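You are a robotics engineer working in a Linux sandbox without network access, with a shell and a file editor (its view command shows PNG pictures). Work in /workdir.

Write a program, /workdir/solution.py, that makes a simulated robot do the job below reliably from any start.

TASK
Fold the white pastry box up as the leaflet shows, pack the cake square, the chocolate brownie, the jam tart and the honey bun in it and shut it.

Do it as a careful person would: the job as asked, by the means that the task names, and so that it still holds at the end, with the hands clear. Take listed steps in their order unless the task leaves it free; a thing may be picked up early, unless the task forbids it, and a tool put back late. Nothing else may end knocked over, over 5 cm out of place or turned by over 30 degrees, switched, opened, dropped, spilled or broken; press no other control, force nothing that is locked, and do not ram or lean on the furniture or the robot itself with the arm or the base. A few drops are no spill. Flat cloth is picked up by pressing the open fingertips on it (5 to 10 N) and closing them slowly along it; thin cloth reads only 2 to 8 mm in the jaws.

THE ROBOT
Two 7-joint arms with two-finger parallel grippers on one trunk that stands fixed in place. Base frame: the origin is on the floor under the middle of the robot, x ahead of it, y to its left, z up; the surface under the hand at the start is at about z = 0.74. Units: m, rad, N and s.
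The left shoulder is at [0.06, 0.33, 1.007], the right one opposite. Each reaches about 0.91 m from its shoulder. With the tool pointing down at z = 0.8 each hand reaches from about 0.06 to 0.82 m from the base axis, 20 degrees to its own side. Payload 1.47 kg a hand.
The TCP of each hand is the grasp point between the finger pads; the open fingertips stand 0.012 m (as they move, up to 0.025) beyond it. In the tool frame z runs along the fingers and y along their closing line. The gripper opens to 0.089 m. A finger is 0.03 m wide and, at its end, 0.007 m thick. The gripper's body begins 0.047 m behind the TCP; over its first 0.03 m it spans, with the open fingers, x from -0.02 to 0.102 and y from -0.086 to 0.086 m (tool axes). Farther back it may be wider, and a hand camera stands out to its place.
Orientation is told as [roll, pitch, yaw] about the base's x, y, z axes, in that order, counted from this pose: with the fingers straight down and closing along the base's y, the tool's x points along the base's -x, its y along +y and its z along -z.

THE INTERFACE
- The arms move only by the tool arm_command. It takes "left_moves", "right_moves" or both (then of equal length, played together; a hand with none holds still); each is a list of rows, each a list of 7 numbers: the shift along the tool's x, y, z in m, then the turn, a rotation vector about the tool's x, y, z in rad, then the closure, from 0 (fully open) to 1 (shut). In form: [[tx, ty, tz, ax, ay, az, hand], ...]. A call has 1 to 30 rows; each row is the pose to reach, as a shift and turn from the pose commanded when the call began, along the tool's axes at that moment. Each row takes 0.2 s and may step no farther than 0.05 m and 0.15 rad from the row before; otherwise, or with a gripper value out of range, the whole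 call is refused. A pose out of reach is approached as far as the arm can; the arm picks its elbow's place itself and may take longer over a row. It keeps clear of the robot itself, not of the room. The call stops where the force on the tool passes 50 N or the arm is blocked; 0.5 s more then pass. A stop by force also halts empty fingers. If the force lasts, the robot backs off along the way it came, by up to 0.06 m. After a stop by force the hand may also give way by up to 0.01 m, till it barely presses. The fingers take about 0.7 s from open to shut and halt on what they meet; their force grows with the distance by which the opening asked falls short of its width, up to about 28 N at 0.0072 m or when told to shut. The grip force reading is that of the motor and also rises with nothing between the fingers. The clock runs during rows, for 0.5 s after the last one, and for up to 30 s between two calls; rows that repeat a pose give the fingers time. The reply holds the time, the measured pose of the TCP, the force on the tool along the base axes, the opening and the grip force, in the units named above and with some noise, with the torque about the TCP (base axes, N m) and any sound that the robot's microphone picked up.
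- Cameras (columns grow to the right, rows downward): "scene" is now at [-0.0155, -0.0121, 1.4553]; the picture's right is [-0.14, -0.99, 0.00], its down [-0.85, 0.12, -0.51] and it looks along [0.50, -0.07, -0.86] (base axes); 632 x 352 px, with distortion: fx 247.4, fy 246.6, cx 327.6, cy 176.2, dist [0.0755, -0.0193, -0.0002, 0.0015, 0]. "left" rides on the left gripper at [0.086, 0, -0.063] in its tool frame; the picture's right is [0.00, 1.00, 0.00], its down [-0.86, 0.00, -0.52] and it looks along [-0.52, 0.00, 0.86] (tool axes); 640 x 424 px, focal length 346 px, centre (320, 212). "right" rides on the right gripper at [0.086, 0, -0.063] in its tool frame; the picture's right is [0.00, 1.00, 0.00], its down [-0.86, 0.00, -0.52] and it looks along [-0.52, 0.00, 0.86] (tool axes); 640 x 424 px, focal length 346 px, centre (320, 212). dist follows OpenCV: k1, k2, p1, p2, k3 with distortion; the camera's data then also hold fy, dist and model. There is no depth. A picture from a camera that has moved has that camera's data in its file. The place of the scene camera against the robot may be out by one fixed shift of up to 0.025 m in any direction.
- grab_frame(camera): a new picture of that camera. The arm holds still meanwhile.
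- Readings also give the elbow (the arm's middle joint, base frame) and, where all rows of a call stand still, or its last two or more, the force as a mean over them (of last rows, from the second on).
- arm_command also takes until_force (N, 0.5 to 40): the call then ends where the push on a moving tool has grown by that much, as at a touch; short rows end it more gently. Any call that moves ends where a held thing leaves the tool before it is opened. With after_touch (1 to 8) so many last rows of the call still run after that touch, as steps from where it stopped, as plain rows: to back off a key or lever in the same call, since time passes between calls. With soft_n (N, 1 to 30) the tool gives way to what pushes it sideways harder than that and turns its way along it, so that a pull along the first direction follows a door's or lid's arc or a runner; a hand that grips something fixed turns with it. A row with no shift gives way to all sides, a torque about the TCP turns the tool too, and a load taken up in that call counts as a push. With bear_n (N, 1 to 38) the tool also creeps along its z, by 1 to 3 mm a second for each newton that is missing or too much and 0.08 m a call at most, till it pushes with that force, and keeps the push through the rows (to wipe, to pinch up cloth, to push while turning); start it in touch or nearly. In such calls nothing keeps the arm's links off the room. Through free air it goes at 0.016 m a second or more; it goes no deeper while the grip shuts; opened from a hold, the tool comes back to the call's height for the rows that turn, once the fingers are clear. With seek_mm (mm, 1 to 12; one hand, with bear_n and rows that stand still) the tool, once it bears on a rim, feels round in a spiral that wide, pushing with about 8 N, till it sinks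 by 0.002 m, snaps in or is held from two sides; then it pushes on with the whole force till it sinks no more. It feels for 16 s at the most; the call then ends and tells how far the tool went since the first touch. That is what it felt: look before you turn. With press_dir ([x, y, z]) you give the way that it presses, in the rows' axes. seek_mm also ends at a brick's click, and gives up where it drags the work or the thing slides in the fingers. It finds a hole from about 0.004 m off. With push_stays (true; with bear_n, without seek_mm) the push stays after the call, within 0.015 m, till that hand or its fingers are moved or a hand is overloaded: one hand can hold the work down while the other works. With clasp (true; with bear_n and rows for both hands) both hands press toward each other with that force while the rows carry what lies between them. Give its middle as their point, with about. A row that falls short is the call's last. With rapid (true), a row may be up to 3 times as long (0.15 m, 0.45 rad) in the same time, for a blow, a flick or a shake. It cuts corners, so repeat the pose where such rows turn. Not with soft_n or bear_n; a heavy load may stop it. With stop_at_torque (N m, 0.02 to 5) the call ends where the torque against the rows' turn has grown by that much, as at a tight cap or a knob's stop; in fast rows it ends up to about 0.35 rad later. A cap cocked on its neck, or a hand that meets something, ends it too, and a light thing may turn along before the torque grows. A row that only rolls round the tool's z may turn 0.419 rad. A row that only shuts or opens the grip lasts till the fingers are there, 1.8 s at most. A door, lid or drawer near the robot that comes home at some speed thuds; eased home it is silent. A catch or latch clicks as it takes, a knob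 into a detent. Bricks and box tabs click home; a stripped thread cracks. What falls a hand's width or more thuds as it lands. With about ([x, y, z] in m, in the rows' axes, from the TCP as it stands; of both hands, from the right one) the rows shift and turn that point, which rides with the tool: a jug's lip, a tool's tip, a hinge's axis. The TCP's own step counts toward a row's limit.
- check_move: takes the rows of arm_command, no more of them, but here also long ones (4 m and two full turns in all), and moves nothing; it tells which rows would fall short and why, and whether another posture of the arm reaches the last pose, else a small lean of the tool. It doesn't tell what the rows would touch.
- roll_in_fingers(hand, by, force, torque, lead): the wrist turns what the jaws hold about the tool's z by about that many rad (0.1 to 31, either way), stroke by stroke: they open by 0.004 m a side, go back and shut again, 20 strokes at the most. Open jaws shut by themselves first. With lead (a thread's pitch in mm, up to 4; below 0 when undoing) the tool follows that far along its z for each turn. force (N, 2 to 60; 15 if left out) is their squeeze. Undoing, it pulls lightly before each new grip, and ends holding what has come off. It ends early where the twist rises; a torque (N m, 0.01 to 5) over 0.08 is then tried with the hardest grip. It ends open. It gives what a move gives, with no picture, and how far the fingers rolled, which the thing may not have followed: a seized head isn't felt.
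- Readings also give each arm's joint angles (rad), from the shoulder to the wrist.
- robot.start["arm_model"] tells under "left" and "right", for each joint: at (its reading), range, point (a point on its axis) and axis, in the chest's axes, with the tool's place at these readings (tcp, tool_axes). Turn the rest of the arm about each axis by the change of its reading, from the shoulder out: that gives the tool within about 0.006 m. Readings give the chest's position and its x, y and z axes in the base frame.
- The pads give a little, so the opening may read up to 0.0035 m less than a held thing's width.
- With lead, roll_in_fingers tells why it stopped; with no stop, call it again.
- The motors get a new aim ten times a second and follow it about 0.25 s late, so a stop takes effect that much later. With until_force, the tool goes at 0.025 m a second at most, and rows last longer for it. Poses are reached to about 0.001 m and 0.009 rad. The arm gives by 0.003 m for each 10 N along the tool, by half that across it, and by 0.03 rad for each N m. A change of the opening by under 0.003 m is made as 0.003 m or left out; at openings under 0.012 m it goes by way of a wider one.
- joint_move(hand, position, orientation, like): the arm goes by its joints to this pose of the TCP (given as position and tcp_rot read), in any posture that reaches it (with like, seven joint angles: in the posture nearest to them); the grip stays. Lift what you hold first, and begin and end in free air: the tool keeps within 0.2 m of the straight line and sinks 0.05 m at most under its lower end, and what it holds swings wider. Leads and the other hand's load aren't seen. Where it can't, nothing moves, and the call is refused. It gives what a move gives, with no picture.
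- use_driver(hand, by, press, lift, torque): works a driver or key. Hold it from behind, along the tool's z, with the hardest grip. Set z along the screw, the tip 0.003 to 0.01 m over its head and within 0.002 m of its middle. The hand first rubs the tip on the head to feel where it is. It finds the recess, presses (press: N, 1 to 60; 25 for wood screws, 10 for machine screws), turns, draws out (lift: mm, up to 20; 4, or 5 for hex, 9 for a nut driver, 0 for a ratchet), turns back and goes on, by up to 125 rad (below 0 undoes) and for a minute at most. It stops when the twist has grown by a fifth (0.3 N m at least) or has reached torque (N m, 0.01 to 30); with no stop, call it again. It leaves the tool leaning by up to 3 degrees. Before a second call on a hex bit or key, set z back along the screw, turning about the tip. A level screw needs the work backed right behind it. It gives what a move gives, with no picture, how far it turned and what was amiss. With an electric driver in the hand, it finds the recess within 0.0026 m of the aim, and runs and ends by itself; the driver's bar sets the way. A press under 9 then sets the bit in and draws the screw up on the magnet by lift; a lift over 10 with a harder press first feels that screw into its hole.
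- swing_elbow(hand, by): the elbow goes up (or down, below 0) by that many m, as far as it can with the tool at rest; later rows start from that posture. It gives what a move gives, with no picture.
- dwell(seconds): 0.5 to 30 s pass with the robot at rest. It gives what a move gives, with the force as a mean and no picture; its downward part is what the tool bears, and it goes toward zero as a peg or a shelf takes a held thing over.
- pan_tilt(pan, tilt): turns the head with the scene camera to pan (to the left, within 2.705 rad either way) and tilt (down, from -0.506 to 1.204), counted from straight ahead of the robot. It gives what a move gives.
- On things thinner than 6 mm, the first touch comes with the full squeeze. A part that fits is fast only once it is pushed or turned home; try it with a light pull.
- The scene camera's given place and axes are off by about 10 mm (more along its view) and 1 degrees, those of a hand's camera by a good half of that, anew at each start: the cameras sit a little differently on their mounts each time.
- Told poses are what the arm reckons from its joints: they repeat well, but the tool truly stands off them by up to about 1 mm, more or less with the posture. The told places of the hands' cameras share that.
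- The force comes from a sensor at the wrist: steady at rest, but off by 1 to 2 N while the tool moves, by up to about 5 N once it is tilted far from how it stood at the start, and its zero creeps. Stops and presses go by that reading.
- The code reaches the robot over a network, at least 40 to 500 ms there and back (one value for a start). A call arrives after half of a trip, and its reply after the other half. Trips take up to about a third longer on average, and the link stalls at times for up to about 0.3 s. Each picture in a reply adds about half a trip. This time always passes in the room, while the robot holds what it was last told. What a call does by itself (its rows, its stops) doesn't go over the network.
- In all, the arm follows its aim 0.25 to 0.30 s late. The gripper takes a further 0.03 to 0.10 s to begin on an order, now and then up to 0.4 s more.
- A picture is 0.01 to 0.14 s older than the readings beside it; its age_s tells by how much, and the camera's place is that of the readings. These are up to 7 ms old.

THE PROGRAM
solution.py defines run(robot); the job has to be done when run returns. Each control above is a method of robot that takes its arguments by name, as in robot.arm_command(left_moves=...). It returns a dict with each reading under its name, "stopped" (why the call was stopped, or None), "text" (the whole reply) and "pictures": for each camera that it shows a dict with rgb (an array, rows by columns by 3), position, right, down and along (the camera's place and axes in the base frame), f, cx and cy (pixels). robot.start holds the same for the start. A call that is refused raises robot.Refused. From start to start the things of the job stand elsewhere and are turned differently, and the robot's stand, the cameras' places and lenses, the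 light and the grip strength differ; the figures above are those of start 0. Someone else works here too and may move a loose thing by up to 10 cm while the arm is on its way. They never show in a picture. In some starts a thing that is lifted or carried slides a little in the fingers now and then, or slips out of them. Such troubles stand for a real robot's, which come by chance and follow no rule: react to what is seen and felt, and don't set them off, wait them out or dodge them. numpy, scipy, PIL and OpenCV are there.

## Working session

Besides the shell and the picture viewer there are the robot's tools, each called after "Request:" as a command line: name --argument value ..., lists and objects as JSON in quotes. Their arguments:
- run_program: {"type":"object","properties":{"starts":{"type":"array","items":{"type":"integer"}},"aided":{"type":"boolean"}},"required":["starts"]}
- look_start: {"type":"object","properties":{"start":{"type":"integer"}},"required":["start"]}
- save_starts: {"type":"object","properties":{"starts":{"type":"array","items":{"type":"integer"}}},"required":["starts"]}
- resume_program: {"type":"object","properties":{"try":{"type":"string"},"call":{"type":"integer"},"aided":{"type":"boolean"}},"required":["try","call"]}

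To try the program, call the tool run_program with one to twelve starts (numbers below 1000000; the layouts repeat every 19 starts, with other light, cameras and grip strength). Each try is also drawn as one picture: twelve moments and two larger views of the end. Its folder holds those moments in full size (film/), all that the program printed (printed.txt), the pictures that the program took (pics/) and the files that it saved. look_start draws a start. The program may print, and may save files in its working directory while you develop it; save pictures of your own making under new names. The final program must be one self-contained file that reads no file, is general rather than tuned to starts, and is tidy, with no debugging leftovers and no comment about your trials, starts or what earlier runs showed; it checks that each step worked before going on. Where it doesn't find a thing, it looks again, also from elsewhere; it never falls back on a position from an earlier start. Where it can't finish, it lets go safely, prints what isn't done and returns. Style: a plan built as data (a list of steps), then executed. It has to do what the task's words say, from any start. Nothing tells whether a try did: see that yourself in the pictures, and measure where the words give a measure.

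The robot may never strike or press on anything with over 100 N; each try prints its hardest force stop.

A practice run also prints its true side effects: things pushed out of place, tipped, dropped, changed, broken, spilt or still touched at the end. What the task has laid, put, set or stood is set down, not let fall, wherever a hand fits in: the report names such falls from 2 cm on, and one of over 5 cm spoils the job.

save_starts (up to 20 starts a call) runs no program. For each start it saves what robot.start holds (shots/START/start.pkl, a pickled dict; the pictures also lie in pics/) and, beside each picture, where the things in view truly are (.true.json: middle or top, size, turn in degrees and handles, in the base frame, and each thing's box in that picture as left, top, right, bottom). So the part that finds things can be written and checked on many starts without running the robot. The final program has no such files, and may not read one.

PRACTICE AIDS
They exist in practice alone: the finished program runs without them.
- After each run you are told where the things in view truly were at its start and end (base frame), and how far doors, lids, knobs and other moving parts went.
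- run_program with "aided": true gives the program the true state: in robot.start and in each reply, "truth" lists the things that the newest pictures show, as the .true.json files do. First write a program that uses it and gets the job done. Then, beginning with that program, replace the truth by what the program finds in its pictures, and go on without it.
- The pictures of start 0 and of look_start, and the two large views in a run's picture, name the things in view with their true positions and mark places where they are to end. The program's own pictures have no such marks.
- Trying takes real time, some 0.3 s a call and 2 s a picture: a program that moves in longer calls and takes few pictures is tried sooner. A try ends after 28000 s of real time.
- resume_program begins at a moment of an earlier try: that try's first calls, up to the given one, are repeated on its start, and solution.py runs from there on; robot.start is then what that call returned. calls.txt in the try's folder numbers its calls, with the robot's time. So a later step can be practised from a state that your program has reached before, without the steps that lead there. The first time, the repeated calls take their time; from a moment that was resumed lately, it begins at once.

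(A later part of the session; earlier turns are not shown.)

```bash
cd /workdir; cat src/dev.py src/dev2.py mk lg ed.py; cat sim.py; cat t8.py t9.py t10.py; ls runs | tail -20
```

```text
# ---- development overlay
import pickle, time
np.set_printoptions(precision=1, suppress=True, linewidth=200)
TRUTH = {}
SHORT = {'left side':'far side','right side':'near side','left front ear':'far front ear','right front ear':'near front ear','left back ear':'far back ear','right back ear':'near back ear','front wall':'front wall','wall top':'wall top','inner wall':'inner wall','back wall':'back wall','lid':'lid','left lid wing':'far wing','right lid wing':'near wing','lid flap':'flap'}
def abbr(n): return ''.join(w[0] for w in n.split()) if ' ' in n else n
def log(*a):
    with open('log.txt', 'a') as f: f.write(' '.join(map(str, a)) + '\n')
def true_state(T=None):
    T = TRUTH if T is None else T
    s = {b: T[a]['now'] for a, b in SHORT.items() if a in T}
    if 'white pastry box' in T:
        b = T['white pastry box']; s.update(x=b['centre'][0]*1000, y=b['centre'][1]*1000, yaw=b['yaw'] % 360 - 180, tilt=b['tilt'])
    return s
def fmt(s): return ' '.join(f'{abbr(k)}={v:.0f}' for k, v in s.items() if isinstance(k, str) and (abs(v) > 2.5 or k in ('yaw',)))
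def fresh(r): return {x['name'].replace('white pastry box ', ''): x for x in r.get('truth') or []}
class Spy:
    def __init__(s, r, n=0):
        s.r, s.n, s.start, s.tag, s.last = r, n, r.start, '', r.start
        TRUTH.update(fresh(r.start)); s.recent = {}
    def __getattr__(s, k):
        f = getattr(s.r, k)
        if not callable(f) or k == 'Refused': return f
        def g(**a):
            s.n += 1; r = f(**a); TRUTH.update(fresh(r))
            if 'left_tcp_rot' in r: s.last = r
            if k != 'grab_frame': s.recent = {}
            else:
                s.recent.update(fresh(r))
                p = dict(r['pictures'][a['camera']]); p['rgb'] = cv2.imencode('.png', p['rgb'])[1]
                with open('views.pkl', 'ab') as o:
                    pickle.dump(dict(n=s.n, tag=s.tag, cam=a['camera'], pic=p, truth=fresh(r), all=dict(TRUTH), reply={k: v for k, v in s.last.items() if k not in ('pictures', 'truth')}), o)
            return r
        return g

# ---- development hooks
import sys, traceback, base64
SPY = None
def extra(r):
    skip = ('time', 'left_', 'right_', 'chest', 'head', 'left joints', 'right joints')
    return ' | '.join(l for l in r['text'].split('\n') if not l.startswith(skip))
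_send = Arms.send
def send(A, batch, options):
    before = dict(TRUTH); done = _send(A, batch, options); f = sys._getframe(2)
    while f.f_code.co_name in ('travel', 'bear', 'ease_off', 'hold_down'): f = f.f_back
    B = JOB.box if 'x' in JOB.state else ROOM; t = true_state(fresh(A.reply)); o = true_state(before); s = ''
    for h in batch:
        q = A.pose(h); s += f" {h[0].upper()}{B.local(q.p + q.R[:, 2] * tip_reach(A.gap(h))).round().astype(int).tolist()}F{(B.R.T @ A.reply[h + '_contact_force']).round().astype(int).tolist()}g{A.gap(h):.0f}/{A.grip(h):.{int(A.grip(h) < 5 and A.grip(h) > 0.3)}f}".replace(', ', ',')
    ch = ' '.join(f'{abbr(k)}={v:.0f}' for k, v in t.items() if k not in ('x', 'y', 'yaw') and abs(v - o.get(k, 0)) > 1.5)
    d = f" d{B.local(np.array([t['x'], t['y'], 0]))[:2].round().astype(int).tolist()}{t['yaw'] - B.yaw:+.0f}".replace(', ', ',') if 'x' in t else ''
    log(f'   {SPY.n} {f.f_code.co_name[:12]}:{f.f_lineno - f.f_code.co_firstlineno}{s} {ch}{d} {extra(A.reply)[:200]}')
    return done
Arms.send = send
_measure = Job.measure
def measure(job, folds=()):
    try: _measure(job, folds)
    finally:
        t = true_state(SPY.recent); SPY.recent = {}
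        err = {k: job.state[k] - v for k, v in t.items() if k in job.state}
        log('  seen', fmt(job.state), '| true', fmt(t), '| err', ' '.join(f'{abbr(k)}={v:.1f}' for k, v in err.items() if abs(v) > (1.5 if k in ('x', 'y') else 0.9 if k == 'yaw' else 3)))
        if CHEAT and t:
            bad = {k: t[k] for k, v in err.items() if abs(v) > (3.5 if k in ('x', 'y') else 2 if k == 'yaw' else 5)}
            if bad: log('  CHEAT', list(bad)); job.state.update(bad)
Job.measure = measure
_failed = Failed.__init__
def failed(e, *a):
    _failed(e, *a); log('  !!', *a)
Failed.__init__ = failed
_held = held_offset
def held_offset(job, p):
    SPY.tag = 'held' + p.name; o = _held(job, p); t = SPY.recent.get(p.name)
    log('  held', o[:2], 'true', t and (np.array(t['centre']) * 1000 - TABLE - job.arms.pose('left').tip), 'F', job.arms.grip('left')); return o
_look = look_into_tray
def look_into_tray(job):
    SPY.tag = 'tray'; r = _look(job)
    log('  tray', {k[-4:]: (job.box.local(job.places[k].origin)[:2].round(), k in TRUTH and job.box.local(np.array(TRUTH[k]['centre']) * 1000)[:2].round()) for k in r}); return r
_carry_out = carry_out
def carry_out(job, step):
    i = PLAN.index(step)
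    if not FROM <= i <= TO: return
    SPY.tag = f'{i}'; log(f'== {i} {step.name} after call {SPY.n} t={SPY.last["time"]}')
    with open('jobs.pkl', 'ab') as o: pickle.dump((SPY.n, i, dict(state=job.state, back=job.leaflet and (job.leaflet.x, job.leaflet.y, job.leaflet.yaw), edge=job.edge and (job.edge.x, job.edge.y, job.edge.yaw), places={k: (v.x, v.y, v.yaw) for k, v in job.places.items()}, aim={h: (a.p, a.R, a.gap) for h, a in job.arms.aim.items()})), o)
    try: _carry_out(job, step)
    except Exception as e:
        log('FAILED', repr(e), '' if isinstance(e, Failed) else traceback.format_exc()); raise Failed('dev') from None
    if i == 0: log('  edge', job.edge.x, job.edge.yaw, 'leaflet', job.leaflet.origin, job.leaflet.yaw, fmt(job.state), '| true', fmt(true_state()))
    if i == 1: log('  places', {k[:4]: ((v.origin - np.array(TRUTH[k]['centre']) * 1000)[:2].round() if k in TRUTH else v.origin.round()) for k, v in job.places.items()})
_init = Job.__init__
def init(job, robot):
    global JOB, SPY
    SPY = Spy(robot, AT); _init(job, SPY); JOB = job
    if SAVED:
        d = pickle.loads(base64.b64decode(SAVED)); job.state, job.leaflet = d['state'], Frame(*d['back']); job.edge = Frame(*d['edge'])
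        job.places = {k: Frame(*v) for k, v in d['places'].items()}; job.arms.aim = {h: Pose(*a) for h, a in d['aim'].items()}
Job.__init__ = init
_run = run
def run(robot):
    _run(robot); log('== end', SPY.n, fmt(true_state()))
#!/usr/bin/env python3
# mk [final] | mk dev [from=RUN:STEP] [to=N] [cheat=0/1]
import sys,glob,pickle,base64,py_compile
a=dict(x.split('=') for x in sys.argv[2:]); rd=lambda f:open('/workdir/src/'+f).read()
src=''.join(rd(f) for f in('a_core.py','b_vision.py','b2_things.py','c_job.py','d_plan.py'))
if sys.argv[1]=='dev':
    at,fr,saved=0,0,''
    if 'from' in a:
        run,step=a['from'].split(':'); d=glob.glob(f'/workdir/runs/{run}*')[0]
        with open(d+'/jobs.pkl','rb') as f:
            while True:
                at,fr,j=pickle.load(f)
                if fr==int(step): break
        saved=base64.b64encode(pickle.dumps(j)).decode(); print('resume',d.split('/')[-1],'call',at)
    src+=rd('dev.py')+f"AT,FROM,TO,CHEAT,SAVED={at},{fr},{a.get('to',99)},{a.get('cheat',1)},'{saved}'\n"+rd('dev2.py')+(rd(a['exp']) if 'exp' in a else '')
open('/workdir/solution.py','w').write(src); py_compile.compile('/workdir/solution.py',doraise=True)
#!/bin/bash
# lg RUN [STEP...] : summary lines, or all lines of these steps
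d=$(ls -d /workdir/runs/$1* | head -1); shift
if [ -z "$1" ]; then grep -v '^   [0-9]' $d/log.txt | sed -E 's/^  seen .*\| true/  true/; s/ after call/ @/' | cut -c1-${W:-170} | paste -sd' ' | sed 's/ == /\n/g' | sed -E 's/ +/ /g; s/^([0-9]+) [^@]*@ ([0-9]+) t=[0-9.]+/\1@\2/'; else
for s in "$@"; do sed -n "/^== $s /,/^== $((s+1)) /p" $d/log.txt | grep -v "^== $((s+1)) " | sed -E 's/^  seen .*\| true/  true/; s/the commanded pose.*//' | cut -c1-${W:-200}; done; fi
A,B,B2,C,D='/workdir/src/a_core.py','/workdir/src/b_vision.py','/workdir/src/b2_things.py','/workdir/src/c_job.py','/workdir/src/d_plan.py'
def sub(f,a,b):
    s=open(f).read(); assert s.count(a)==1,(f,s.count(a),a); open(f,'w').write(s.replace(a,b))
def cut(f,a,b,new):
    s=open(f).read(); i=s.index(a); j=s.index(b,i) if b else len(s); open(f,'w').write(s[:i]+new+s[j:])
# dry run on all layouts: python3 sim.py [starts] ; V=1 prints joints
import os,sys,pickle,json,glob,numpy as np
for f in('a_core.py','b_vision.py','b2_things.py','c_job.py','d_plan.py'): exec(compile(open('/workdir/src/'+f).read(),f,'exec'))
sind,cosd=sin,cos
exec(open('/workdir/geom.py').read().split('def leaflet')[0])
class M:
    def __init__(s,q): s.p=(q.p+TABLE)/1000; s.R=q.R; s.grip=1-q.gap/OPEN
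LIM=float(os.environ.get('LIM',8)); STEPS=eval(os.environ.get('STEPS','range(99)'))
def dry(s):
    st=pickle.load(open(f'/workdir/shots/{s}/start.pkl','rb'))
    T={x['name']:x for f in glob.glob(f'/workdir/shots/{s}/pics/*.true.json') for x in json.load(open(f))['things']}
    b=T['white pastry box']; edge={6:205,16:205,17:205,9:255,0:226,11:256,7:305,15:305,18:305,12:305,1:255,2:255,3:255,13:255,4:205,5:205,8:205,10:225,14:255}[s]
    l=T.get('box leaflet') or dict(yaw=-90,centre=[edge/1000+0.42,b['centre'][1]-0.05])
    n=np.array([cos(l['yaw']+90),sin(l['yaw']+90)]); leaf=np.r_[np.array(l['centre'][:2])-0.0965*n,0.74],n
    leaf1=leaf; l2=T.get('t-shirt leaflet') or dict(centre=[edge/1000+0.484,0.25]); leaf2=np.array([l2['centre'][0]-0.0965,l2['centre'][1],0.74]),np.array([1.,0]); pk=ROOM
    K={h:Kin(h,st) for h in HANDS}; Q={h:st[h+'_joint angles'] for h in HANDS}; out=[]; cnt=[0,0]
    class R: start=st; Refused=KeyError
    job=Job(R); A=job.arms
    def send(batch,options):
        nonlocal Q
        Q,msg=clearance(K,Q,{h:M(q) for h,q in A.aim.items()},{h:[M(q) for q in r] for h,r in batch.items()},leaf)
        msg=' '.join(m for m in msg.split() if float(m.split('=')[1].split('@')[0])<LIM)
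        f=sys._getframe(2)
        while f.f_code.co_name in('travel','bear','ease_off','hold_down'): f=f.f_back
        if (msg or os.environ.get('V')) and cur in STEPS: out.append(f'{cur}.{f.f_code.co_name[:10]}:{f.f_lineno-f.f_code.co_firstlineno} {msg} '+' '.join(h[0]+str(np.round(Q[h],2).tolist()) for h in batch if os.environ.get('V')))
        for h,r in batch.items(): A.aim[h]=r[-1]; A.reply[h+'_joint angles']=Q[h]
        A.clicks+=1
        cnt[0]+=1; cnt[1]+=len(r); return len(r)
    A.send=send; A.pose=lambda h:A.aim[h]; A.gap=lambda h:3; job.view=lambda c:None; job.fit=lambda v,f:True
    G=globals(); pose=dict(x=b['centre'][0]*1000,y=b['centre'][1]*1000,yaw=b['yaw']%360-180)
    G['find_blank']=lambda j: j.state.update(pose); G['search_place']=G['refine']=lambda v,s,*a:s; G['support']=lambda *a:(500,500)
    G['find_wood_edge']=lambda v,s,xs,ys,w:(Frame(edge,0,0) if w else Frame(*leaf[0][:2]*1000,l['yaw']+90),1)
    G['find_pastry']=lambda v,s,p,*a,**k: job.places.get(p.name) or Frame(T[p.name]['centre'][0]*1000,T[p.name]['centre'][1]*1000,T[p.name]['yaw']+90)
    G['held_offset']=lambda *a:np.zeros(3); A.grip=lambda h:2; A.reply=dict(A.reply); G['Failed']=KeyboardInterrupt
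    if os.path.exists('/workdir/simhooks.py'): exec(open('/workdir/simhooks.py').read(),G,locals())
    for cur,step in enumerate(PLAN):
        if cur>max(STEPS): break
        if step.act is pack: leaf=leaf2; pl=job.places[step.args[0].name]; g=best_grip(job,step.args[0],60); out.append(f'[{g.yaw:.0f} r{finger_room(job,step.args[0],g,step.args[0].grips[0]+16):.0f} s{finger_room(job,step.args[0],free_spot(job,*step.args,step.args[0].grips[0]+10),step.args[0].grips[0]+10):.0f}]') if os.environ.get('P') else 0
        else: leaf=leaf1
        carry_out(job,step)
        if cur==14: pk=job.box
        if cur==2: work=job.box
    return f"## {s} edge {edge} box {pose['x']:.0f},{pose['y']:.0f} work y {work.y:.0f} pack {pk.x:.0f},{pk.y:.0f} leaf {leaf[0][0]:.3f} calls,rows {cnt}\n   "+('\n   ' if os.environ.get('V') else '; ').join(out)
if __name__=='__main__':
    from multiprocessing import Pool
    with Pool(2) as p:
        for r in p.imap(dry,[int(a) for a in sys.argv[1:]] or range(19)): print(r,flush=True)
from vt import *
run=sys.argv[1]; D=views_of(run)
J=[]
with open(glob.glob(f'runs/{run}')[0]+'/jobs.pkl','rb') as f:
    while True:
        try: J.append(pickle.load(f))
        except EOFError: break
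ims=[]
for step in sys.argv[2:]:
    V=[d for d in D if d['tag']==step][-2:]
    st=dict([j for j in J if j[1]==int(step)+1][0][2]['state'])
    for d in V: ims.append(draw(d['view'],st))
sheet(ims,2)
from vt import *
D=views_of(sys.argv[1]); sheet([cv2.resize(d['view'].rgb[:,:,::-1],None,fx=0.6,fy=0.6,interpolation=cv2.INTER_AREA) for d in D],3)
from vt import *
for run in sys.argv[1:]:
    print(run); last=None
    for d in views_of(run):
        r=d['reply']
        if d['cam']=='left' and (d['tag']!=last or d['tag']=='0'):
            last=d['tag']; print(d['tag'],d['n'],*[h[0]+str(np.round(r[h+'_joint angles'],1).tolist()).replace(', ',',')+' e'+str(np.round(np.array(r[h+'_elbow'])*100).astype(int).tolist()).replace(', ',',') for h in HANDS])
045_start17
046_start17
047_start17
048_start17
049_start17
050_start17
051_start17
052_start0
052_start11
052_start16
052_start6
052_start7
052_start9
053_start17
054_start17
055_start16
055_start6
055_start7
056_start7
057_start7
```

```bash
cd /workdir; ls -la runs/055_start6 runs/053_start17 | head -40; for r in 055_start6 055_start7 055_start16; do echo "#### $r"; ./lg $r; done; python3 t10.py 053_start17 055_start6 055_start7 055_start16; cat geom.py; cat vt.py
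```

```text
runs/053_start17:
total 15352
drwxr-xr-x  2 agent agent     4096 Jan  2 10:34 .
drwxr-xr-x 64 agent agent     4096 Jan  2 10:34 ..
-rw-r--r--  1 agent agent     4525 Jan  1  1970 calls.txt
-rw-r--r--  1 agent agent  1421274 Jan  1  1970 film.png
-rw-r--r--  1 agent agent    27589 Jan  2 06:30 jobs.pkl
-rw-r--r--  1 agent agent    14618 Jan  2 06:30 log.txt
-rw-r--r--  1 agent agent      148 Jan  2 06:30 printed.txt
-rw-r--r--  1 agent agent    66555 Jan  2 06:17 solution.py
-rw-r--r--  1 agent agent 14160863 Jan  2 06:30 views.pkl

runs/055_start6:
total 10572
drwxr-xr-x  2 agent agent    4096 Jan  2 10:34 .
drwxr-xr-x 64 agent agent    4096 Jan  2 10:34 ..
-rw-r--r--  1 agent agent    2521 Jan  1  1970 calls.txt
-rw-r--r--  1 agent agent 1496304 Jan  1  1970 film.png
-rw-r--r--  1 agent agent   17801 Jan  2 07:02 jobs.pkl
-rw-r--r--  1 agent agent   11537 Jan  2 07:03 log.txt
-rw-r--r--  1 agent agent     305 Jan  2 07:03 printed.txt
-rw-r--r--  1 agent agent   74819 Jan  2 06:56 solution.py
-rw-r--r--  1 agent agent 9195555 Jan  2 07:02 views.pkl
#### 055_start6
== 0 find the blank and the table's edge @ 0 t=0.0 edge 210.7193388387065 3.0 leaflet [ 514.7 -118.3 0. ] -7.0 x=318 y=-3 yaw=-5 | true x=318 y=-4 yaw=-5
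1@11 places {'choc': array([-45., -0.]), 'hone': array([ 0., -1.]), 'jam ': array([-0., -2.]), 'cake': array([-0., -2.])}
2@13 !! the arm was stopped: stopped in row 6 (right hand): the force on the tool passed its limit at 50 N (the readings are from after the stop); the commanded pose is now true x=340 y=-61 yaw=3 | err true x=334 y=-54 yaw=3 | err 
3@27 true ns=76 bw=3 x=335 y=-51 yaw=3 | err 
4@39 true fs=75 x=332 y=-54 yaw=1 | err 
5@49 true ns=73 nbe=93 x=335 y=-53 yaw=0 | err 
6@60 true fs=74 fbe=91 nbe=93 x=335 y=-54 yaw=0 | err 
7@71 true ns=73 ffe=92 fbe=91 nbe=93 x=338 y=-52 yaw=0 | err ffe=11.1
8@83 true ns=74 ffe=92 nfe=92 fbe=91 nbe=93 x=339 y=-51 yaw=0 | err ffe=11.1 nfe=11.6
9@95 true fs=76 ffe=91 nfe=90 fbe=90 nbe=92 fw=12 bw=4 x=339 y=-46 yaw=0 | err ffe=11.3 nfe=13.2
10@103 !! a pose was out of reach !! a pose was out of reach FAILED Failed('a pose was out of reach') !! dev
end 113 fs=75 ns=74 ffe=92 nfe=91 fbe=90 nbe=92 fw=39 wt=72 iw=5 bw=4 x=342 y=-43 yaw=0
#### 055_start7
== 0 find the blank and the table's edge @ 0 t=0.0 edge 305.5054340050389 0.5 leaflet [ 655.3 -297.5 0. ] -5.5 x=521 y=-182 yaw=-11 | true x=520 y=-183 yaw=-11
1@11 places {'choc': array([0., 0.]), 'hone': array([-1., -0.]), 'jam ': array([-0., -1.]), 'cake': array([1., 0.])}
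2@13 true x=438 y=-294 yaw=-4 | err true x=431 y=-289 yaw=-2 | err y=1.6 true x=430 y=-288 yaw=-2 | err true x=429 y=-288 yaw=-2 | err !! the blank does not come to the table's edge true x=429 y=-288 yaw=-2 | err y=1.7 true x=428 y=-288 yaw=-1 | err y=1.7 true x=427 y=-287 yaw=-1 | err true x=427 y=-287 yaw=-1 | err !! the blank does not come to the table's edge true x=426 y=-287 yaw=-1 | err y=1.6 true x=426 y=-287 yaw=-1 | err y=1.9
3@63 true ns=74 bw=3 x=427 y=-285 yaw=-1 | err y=1.6
4@75 true ns=74 bw=3 x=425 y=-289 yaw=-3 | err y=1.7
5@85 true ns=71 nbe=92 x=427 y=-289 yaw=-3 | err y=1.7
6@96 true ns=71 fbe=91 nbe=92 x=429 y=-290 yaw=-3 | err 
7@107 true ns=71 ffe=91 fbe=91 nbe=92 bw=3 x=431 y=-291 yaw=-3 | err y=1.5
8@119 !! a pose was out of reach !! a pose was out of reach FAILED Failed('a pose was out of reach') !! dev
end 125 fs=74 ns=71 ffe=91 fbe=91 nbe=92 bw=3 x=431 y=-291 yaw=-3
#### 055_start16
== 0 find the blank and the table's edge @ 0 t=0.0 edge 204.9692539992788 0.5 leaflet [ 541. -329.7 0. ] 3.0 x=382 y=-306 yaw=1 | true x=382 y=-308 yaw=1
1@11 places {'choc': array([-0., 1.]), 'hone': array([-0., 3.]), 'jam ': array([-0., 1.]), 'cake': array([-0., 1.])}
2@13 true x=327 y=-292 yaw=-1 | err true x=327 y=-292 yaw=-1 | err true x=326 y=-292 yaw=0 | err true x=327 y=-293 yaw=0 | err !! the blank does not come to the table's edge true x=326 y=-292 yaw=0 | err true x=325 y=-292 yaw=0 | err true x=325 y=-292 yaw=0 | err y=1.7 true x=324 y=-292 yaw=0 | err y=2.0 !! the blank does not come to the table's edge true x=324 y=-292 yaw=0 | err fbe=-3.0
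3@58 true ns=74 bw=4 x=325 y=-291 yaw=1 | err 
4@70 true ns=74 bw=5 x=319 y=-295 yaw=-5 | err lid=3.5 y=2.0 true fs=75 ns=74 bw=4 x=316 y=-298 yaw=-8 | err lid=3.4 y=2.0
5@90 !! a pose was out of reach true fs=75 bw=5 x=316 y=-297 yaw=-8 | err lid=3.1 !! a pose was out of reach true fs=75 bw=5 x=316 y=-297 yaw=-8 | err !! a pose was out of reach true fs=75 ns=74 bw=5 x=316 y=-297 yaw=-8 | err !! a pose was out of reach FAILED Failed(Failed('a pose was out of reach')) !! dev
end 117 fs=75 ns=74 bw=5 x=316 y=-297 yaw=-8
053_start17
0 4 l[0.4,-0.0,0.5,2.1,0.0,1.1,2.4] e[9,29,130] r[0.2,-0.6,-0.4,2.6,-0.3,1.2,1.5] e[-6,-38,128]
0 7 l[0.4,0.4,0.6,1.6,-0.2,1.2,1.0] e[20,24,125] r[0.7,-0.3,-0.6,2.3,-0.2,1.1,0.2] e[3,-39,130]
0 10 l[0.1,-0.1,0.7,2.2,0.5,0.7,-1.1] e[7,29,130] r[0.9,-1.0,-1.0,2.5,-0.4,1.3,-1.3] e[-6,-54,118]
1 13 l[-0.0,-0.5,0.2,2.4,0.6,1.3,-1.5] e[-5,32,128] r[0.9,-1.0,-1.0,2.5,-0.4,1.3,-1.3] e[-6,-54,118]
2 17 l[0.0,-0.1,0.9,2.3,0.6,0.6,-1.1] e[6,29,130] r[0.8,-1.0,-1.0,2.6,-0.4,1.2,-1.3] e[-8,-53,118]
3 39 l[-0.2,-0.2,1.1,2.3,0.7,0.7,-1.1] e[5,28,130] r[0.7,-1.0,-0.9,2.6,-0.3,1.2,-1.4] e[-8,-51,120]
4 49 l[-0.3,-0.2,1.2,2.3,0.7,0.7,-1.2] e[4,27,130] r[0.7,-1.0,-0.9,2.6,-0.3,1.2,-1.4] e[-8,-51,120]
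5 60 l[-0.9,0.3,1.9,2.3,0.0,0.5,-0.7] e[14,35,129] r[0.7,-1.0,-0.9,2.6,-0.3,1.2,-1.4] e[-8,-50,120]
6 71 l[-0.9,0.2,1.9,2.3,0.1,0.5,-0.7] e[13,34,130] r[0.7,-0.9,-0.9,2.6,-0.3,1.2,-1.4] e[-8,-50,120]
7 83 l[-0.9,0.2,1.9,2.3,0.1,0.5,-0.7] e[13,34,129] r[0.7,-0.9,-0.9,2.6,-0.3,1.2,-1.4] e[-8,-50,121]
8 95 l[-0.9,0.2,1.9,2.3,0.1,0.5,-0.7] e[13,34,130] r[0.7,-0.9,-0.9,2.6,-0.2,1.2,-1.5] e[-8,-49,121]
9 103 l[-0.9,0.3,1.9,2.3,0.0,0.5,-0.7] e[13,35,129] r[0.9,-1.1,-1.0,2.6,-0.4,1.3,-1.2] e[-7,-55,116]
10 116 l[-0.1,-0.1,1.0,2.3,0.7,0.7,-1.1] e[5,28,130] r[0.8,-1.0,-0.9,2.6,-0.4,1.3,-1.3] e[-8,-53,118]
11 140 l[0.8,-0.1,0.1,2.3,0.5,0.6,-1.0] e[8,30,130] r[0.8,-1.0,-0.9,2.6,-0.3,1.2,-1.3] e[-8,-53,119]
12 148 l[0.8,-0.1,0.2,2.3,0.5,0.6,-1.0] e[8,30,130] r[0.9,-1.1,-0.8,2.4,-0.3,1.5,-1.2] e[-6,-54,118]
13 169 l[0.6,0.0,0.2,2.2,0.5,0.7,-1.2] e[11,29,130] r[0.9,-0.6,-0.8,2.2,-0.0,1.3,-1.4] e[0,-47,127]
14 183 l[0.5,0.0,0.2,2.2,0.5,0.7,-1.2] e[11,29,130] r[0.8,-0.6,-0.8,2.3,0.1,1.2,-1.5] e[0,-44,128]
15 187 l[0.3,-0.1,-0.1,2.6,-0.0,0.7,-2.7] e[7,33,130] r[0.6,-0.6,-0.5,2.2,-0.3,1.4,-1.4] e[-2,-42,128]
16 194 l[0.5,-0.2,0.0,2.6,0.0,0.7,-1.8] e[6,33,130] r[0.6,-0.6,-0.5,2.2,-0.3,1.4,-1.4] e[-2,-42,128]
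055_start6
0 4 l[-0.4,-0.7,0.8,2.5,0.5,1.3,1.6] e[-8,23,125] r[-0.2,-0.7,0.4,2.6,0.3,1.2,1.6] e[-8,-28,126]
0 7 l[-0.3,-0.1,0.9,2.1,0.1,1.1,0.5] e[7,29,130] r[0.1,-0.2,0.4,2.3,0.1,1.1,0.4] e[4,-31,130]
0 10 l[0.2,-0.5,0.3,2.6,0.7,1.0,-1.5] e[-5,34,128] r[0.5,-0.6,-0.2,2.7,0.4,1.0,-1.4] e[-6,-40,127]
1 13 l[-0.0,-0.5,-0.2,2.3,0.4,1.4,-1.8] e[-4,34,129] r[0.5,-0.7,-0.2,2.7,0.4,1.0,-1.4] e[-6,-40,127]
2 21 l[0.3,-0.4,0.4,2.6,0.7,0.8,-1.4] e[-1,33,130] r[0.4,-0.6,-0.2,2.7,0.3,1.0,-1.6] e[-6,-39,127]
3 38 l[2.0,-1.2,-1.2,2.5,-1.0,1.0,-0.1] e[22,54,114] r[0.3,-0.6,-0.2,2.7,0.4,1.0,-1.6] e[-6,-38,127]
4 48 l[2.0,-1.2,-1.2,2.5,-1.0,1.0,-0.1] e[22,55,114] r[0.3,-0.6,-0.2,2.7,0.4,1.0,-1.6] e[-6,-38,127]
5 59 l[2.2,-1.6,-1.2,2.5,-1.3,1.4,0.0] e[28,54,102] r[0.3,-0.6,-0.2,2.7,0.4,1.0,-1.6] e[-6,-39,127]
6 70 l[2.2,-1.6,-1.2,2.5,-1.3,1.4,0.0] e[27,54,102] r[0.4,-0.6,-0.2,2.7,0.4,1.0,-1.6] e[-6,-39,127]
7 82 l[2.2,-1.6,-1.2,2.5,-1.2,1.4,0.0] e[27,54,103] r[0.4,-0.6,-0.2,2.7,0.4,1.0,-1.6] e[-6,-39,127]
8 94 l[2.2,-1.5,-1.2,2.5,-1.2,1.3,-0.0] e[26,54,105] r[0.4,-0.6,-0.2,2.7,0.4,1.0,-1.6] e[-6,-39,128]
9 102 l[2.1,-1.4,-1.2,2.5,-1.2,1.2,-0.0] e[25,55,107] r[0.3,-0.6,-0.2,2.7,0.4,1.0,-1.6] e[-6,-38,128]
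055_start7
0 4 l[0.8,0.2,0.0,1.8,-0.0,1.1,2.3] e[14,25,128] r[-1.0,-0.3,0.6,2.3,0.2,1.1,1.1] e[6,-28,130]
0 7 l[0.7,0.7,0.2,1.1,-0.1,1.4,0.8] e[23,18,120] r[-0.7,-0.0,0.6,2.1,0.0,1.1,-0.1] e[11,-33,130]
0 10 l[0.2,0.2,0.6,1.9,0.3,0.8,-1.0] e[15,28,129] r[-0.7,-0.2,0.3,2.2,0.5,1.3,-2.1] e[6,-31,130]
1 13 l[-0.0,-0.2,0.3,2.1,0.5,1.2,-1.5] e[6,32,130] r[-0.7,-0.2,0.3,2.2,0.5,1.3,-2.1] e[6,-31,130]
2 17 l[0.4,0.4,0.6,1.8,0.1,0.7,-0.7] e[20,24,126] r[-0.9,-0.1,0.4,2.2,0.4,1.3,-2.3] e[9,-34,130]
3 74 l[0.4,0.4,0.6,1.8,0.0,0.7,-0.7] e[20,24,125] r[-1.2,-0.1,0.7,2.2,0.5,1.3,-2.3] e[9,-33,130]
4 84 l[0.3,0.4,0.6,1.8,0.0,0.7,-0.7] e[20,25,125] r[-1.5,-0.1,0.9,2.2,0.5,1.3,-2.3] e[10,-32,130]
5 95 l[0.4,0.4,0.6,1.8,0.0,0.7,-0.7] e[20,24,125] r[-1.5,-0.1,0.9,2.2,0.5,1.3,-2.3] e[10,-32,130]
6 106 l[0.4,0.4,0.6,1.8,0.0,0.7,-0.7] e[20,24,125] r[-1.6,-0.2,1.1,2.2,0.5,1.3,-2.3] e[11,-31,130]
7 118 l[0.4,0.4,0.6,1.7,0.0,0.7,-0.7] e[20,24,125] r[-1.6,-0.1,1.1,2.2,0.5,1.3,-2.3] e[11,-31,130]
055_start16
0 4 l[1.0,0.4,0.1,1.6,-0.0,1.2,2.6] e[14,20,126] r[-0.2,-0.4,-0.5,2.4,-0.2,1.1,1.0] e[-1,-34,130]
0 7 l[0.9,1.0,0.3,0.6,-0.2,1.6,1.1] e[21,10,112] r[0.2,-0.3,-0.6,2.3,-0.2,1.1,-0.2] e[3,-37,130]
0 10 l[0.4,0.4,0.8,1.8,-0.1,0.7,-0.4] e[18,24,126] r[0.6,-0.7,-1.1,2.3,-0.2,1.4,-1.9] e[-6,-46,124]
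1 13 l[-0.0,-0.4,0.6,2.2,0.6,1.1,-1.3] e[0,30,130] r[0.6,-0.7,-1.1,2.3,-0.2,1.4,-1.9] e[-6,-47,124]
2 17 l[0.2,0.3,0.9,2.0,-0.1,0.6,-0.5] e[18,27,127] r[0.5,-0.7,-1.0,2.5,-0.2,1.3,-1.8] e[-7,-45,125]
3 69 l[0.2,0.3,0.9,2.0,-0.0,0.6,-0.5] e[17,26,127] r[0.4,-0.6,-1.0,2.5,-0.1,1.3,-1.9] e[-6,-43,126]
4 79 l[0.2,0.3,0.9,2.0,-0.0,0.6,-0.5] e[17,26,128] r[0.4,-0.6,-0.9,2.4,-0.1,1.3,-1.9] e[-6,-43,126]
5 98 l[0.3,0.3,0.8,2.0,-0.0,0.6,-0.5] e[17,26,127] r[0.4,-0.6,-0.9,2.4,-0.1,1.3,-1.9] e[-5,-42,127]

class Kin:
    def __init__(s,h,st):
        m=st['arm_model'][h]; s.q0=np.array(m['at']); s.rng=np.array(m['range']); c=np.array([0,0,1.007])
        s.pt=np.array(m['point'])+c; s.ax=np.array([unit(a) for a in m['axis']]); s.tcp=np.array(m['tcp'])+c; s.R0=np.array(m['tool_axes']).T
    def fk(s,q):
        R=np.eye(3); t=np.zeros(3); P=[];X=[]
        for i in range(7):
            p=R@s.pt[i]+t; a=R@s.ax[i]; P.append(p); X.append(a)
            r=cv2.Rodrigues(a*(q[i]-s.q0[i]))[0]; R=r@R; t=r@(t-p)+p
        return R@s.tcp+t,R@s.R0,np.array(P),np.array(X)
    def ik(s,pose,q,n=25,margin=0.03):
        q=np.array(q,float)
        for i in range(n):
            p,R,P,X=s.fk(q); e=np.r_[pose.p-p,0.3*cv2.Rodrigues(pose.R@R.T)[0].ravel()]
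            if np.linalg.norm(e)<5e-4 and i>3: break
            J=np.vstack([np.cross(X,p-P).T,0.3*X.T]); free=np.ones(7,bool)
            for k in range(3):
                Jf=J*free; dq=Jf.T@np.linalg.solve(Jf@Jf.T+1e-4*np.eye(6),e)
                bad=((q+dq<s.rng[:,0]+margin)|(q+dq>s.rng[:,1]-margin))&free
                if not bad.any(): break
                free&=~bad
            if i<3:
                g=-0.15*np.array([.3,0,1,0,.3,0,0])*q; g-=J.T@np.linalg.solve(J@J.T+1e-5*np.eye(6),J@g); dq=dq+g*free
            dq*=min(1,0.3/max(np.abs(dq).max(),1e-9)); q=np.clip(q+dq,s.rng[:,0]+margin,s.rng[:,1]-margin)
        return q,np.linalg.norm(e)
def hand_balls(q):
    g=(1-q.grip)*88.9
    b=[(0,s*y,z,r) for s in(-1,1) for y,z,r in((g/2+4,2,13),(g/2+12,-22,17),(g*0.4+33,-55,20),(g*0.22+32,-80,22),(22,-90,30),(14,-120,38))]
    b+=[(0,0,-150,42),(0,0,-195,45),(0,0,-247,52),(88,0,-72,29),(60,0,-112,25),(-48,0,-125,22)]
    b=np.array(b,float)/1000
    return q.p+b[:,:3]@q.R.T,b[:,3]
def arm_balls(K,q):
    p,R,P,Xa=K.fk(q); s,e,w=P[1],P[3],P[5]
    c=[s-[0,0,z] for z in(0.2,0.1)]+[s,s+Xa[1]*0.04,s-Xa[1]*0.04]+[s+(e-s)*t for t in(.3,.55,.8,1)]+[e+(w-e)*t for t in(.2,.4,.6,.8,1)]
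    return np.array(c),np.array([.065,.06,.065,.06,.06,.052,.052,.055,.065,.06,.05,.045,.048,.052])
def bapart(a,b):
    return 1000*(np.linalg.norm(a[0][:,None]-b[0][None],axis=2)-a[1][:,None]-b[1][None]).min()
def leaf_gap(b,leaf):
    o,n=leaf; nn=np.array([n[0]*cosd(20),n[1]*cosd(20),-sind(20)]); u=np.array([n[0]*sind(20),n[1]*sind(20),cosd(20)])
    d=b[0]-o; over=np.maximum(0,d@u-0.282); side=np.maximum(0,np.abs(d@np.array([-n[1],n[0],0]))-0.21)
    dist=-(d@nn); out=np.hypot(over,side)
    return 1000*(np.where(out>0,np.hypot(dist,out),dist)-b[1]).min()
def clearance(K,q,aim,rows,leaf):
    n=len(next(iter(rows.values()))); w={}; q=dict(q)
    def keep(k,v,i):
        if v<w.get(k,(1e9,))[0]: w[k]=(v,i)
    arm={h:arm_balls(K[h],q[h]) for h in HANDS}
    for i in range(n):
        P={h:rows[h][i] if h in rows else aim[h] for h in HANDS}; H={h:hand_balls(P[h]) for h in HANDS}
        for h in rows:
            q[h],e=K[h].ik(P[h],q[h]); arm[h]=arm_balls(K[h],q[h]); keep('ik'+h[0],20-e*1e4,i)
            keep('tab'+h[0],10+1000*(H[h][0][:,2]-H[h][1]-0.74)[[2,3,4,5,8,9,10,11,15,16]].min(),i)
            if leaf: keep('leaf'+h[0],min(leaf_gap(H[h],leaf),leaf_gap(arm[h],leaf)),i)
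        keep('hh',bapart(H['left'],H['right']),i)
        keep('Lh-Ra',bapart(H['left'],arm['right']),i); keep('Rh-La',bapart(H['right'],arm['left']),i); keep('aa',bapart(arm['left'],arm['right']),i)
    return q,' '.join(f'{k}={v:.0f}@{i+1}/{n}' for k,(v,i) in w.items() if v<12)
def leaflet():
    l=TRUTH.get('box leaflet')
    if not l: return None
    n=np.array([cosd(l['yaw']+90),sind(l['yaw']+90)]); return np.r_[np.array(l['centre'][:2])-0.0965*n,0.74],n
# offline vision helpers
import sys,json,glob,pickle,time,os
exec(open('/workdir/src/a_core.py').read()); exec(open('/workdir/src/b_vision.py').read()); exec(open('/workdir/src/b2_things.py').read())
np.set_printoptions(precision=1,suppress=True,linewidth=200)
FLAT={p.name:0.0 for p in PANELS[1:]}
def start(s):
    st=pickle.load(open(f'/workdir/shots/{s}/start.pkl','rb'))
    T={x['name']:x for f in glob.glob(f'/workdir/shots/{s}/pics/*.true.json') for x in json.load(open(f))['things']}
    return st,T
def true_pose(T):
    b=T['white pastry box']; return dict(x=b['centre'][0]*1000,y=b['centre'][1]*1000,yaw=b['yaw']%360-180)
def draw(view,state,sc=1,gamma=0.8):
    im=(255*(view.rgb[:,:,::-1]/255.)**gamma).astype(np.uint8); im=cv2.resize(im,None,fx=sc,fy=sc,interpolation=cv2.INTER_CUBIC)
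    r=visible_rims(view,state); off=find_edges(view,r,3)
    for p,o in zip(r.pixel,off):
        q=((p+0.5)*sc-0.5)*16
        cv2.circle(im,(int(q[0]),int(q[1])),18,(0,220,0) if abs(o)<1.5 else (0,0,255),-1,cv2.LINE_AA,4)
    return im
def sheet(ims,cols,f='/workdir/v/a.png'):
    h=max(i.shape[0] for i in ims); w=max(i.shape[1] for i in ims)
    ims=[cv2.copyMakeBorder(i,0,h-i.shape[0],0,w-i.shape[1],0) for i in ims]
    while len(ims)%cols: ims.append(ims[0]*0)
    cv2.imwrite(f,np.vstack([np.hstack(ims[i:i+cols]) for i in range(0,len(ims),cols)]))
exec(open('/workdir/src/dev.py').read())
def views_of(run):
    out=[]
    with open(glob.glob(f'/workdir/runs/{run}')[0]+'/views.pkl','rb') as f:
        while True:
            try: d=pickle.load(f)
            except EOFError: break
            d['pic']['rgb']=cv2.imdecode(d['pic']['rgb'],1)
            class R: start=d['reply']
            
            if 'left_tcp_rot' in d['reply']: A=Arms(R); H=[A.pose(h) for h in HANDS]
            else:
                p=d['pic']; z=unit(0.855*p['along']-0.5185*p['down']); Rt=np.column_stack([np.cross(p['right'],z),p['right'],z]); H=[Pose(1000*p['position']-TABLE-Rt@[86,0,-63],Rt,88 if d['tag'][:3] in('cal','zon') else 76)]
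            d['view']=View(d['cam'],d['pic'],H); d['true']=true_state(d['all']); d['fresh']=true_state(d['truth']); out.append(d)
    return out

def calib(D):
    V=[d['view'] for d in D if d['tag'].startswith('cal')]; t=D[0]['true']
    st=dict(FLAT,**{k:t[k] for k in('x','y','yaw')})
    lee=dict(x=10,y=10,yaw=3); lee.update({(h,k):(0.7 if i<3 else 5) for h in HANDS for i,k in enumerate(MOUNT)})
    return V,refine(V,st,lee,(16,12,8,5,3,3,2))
```

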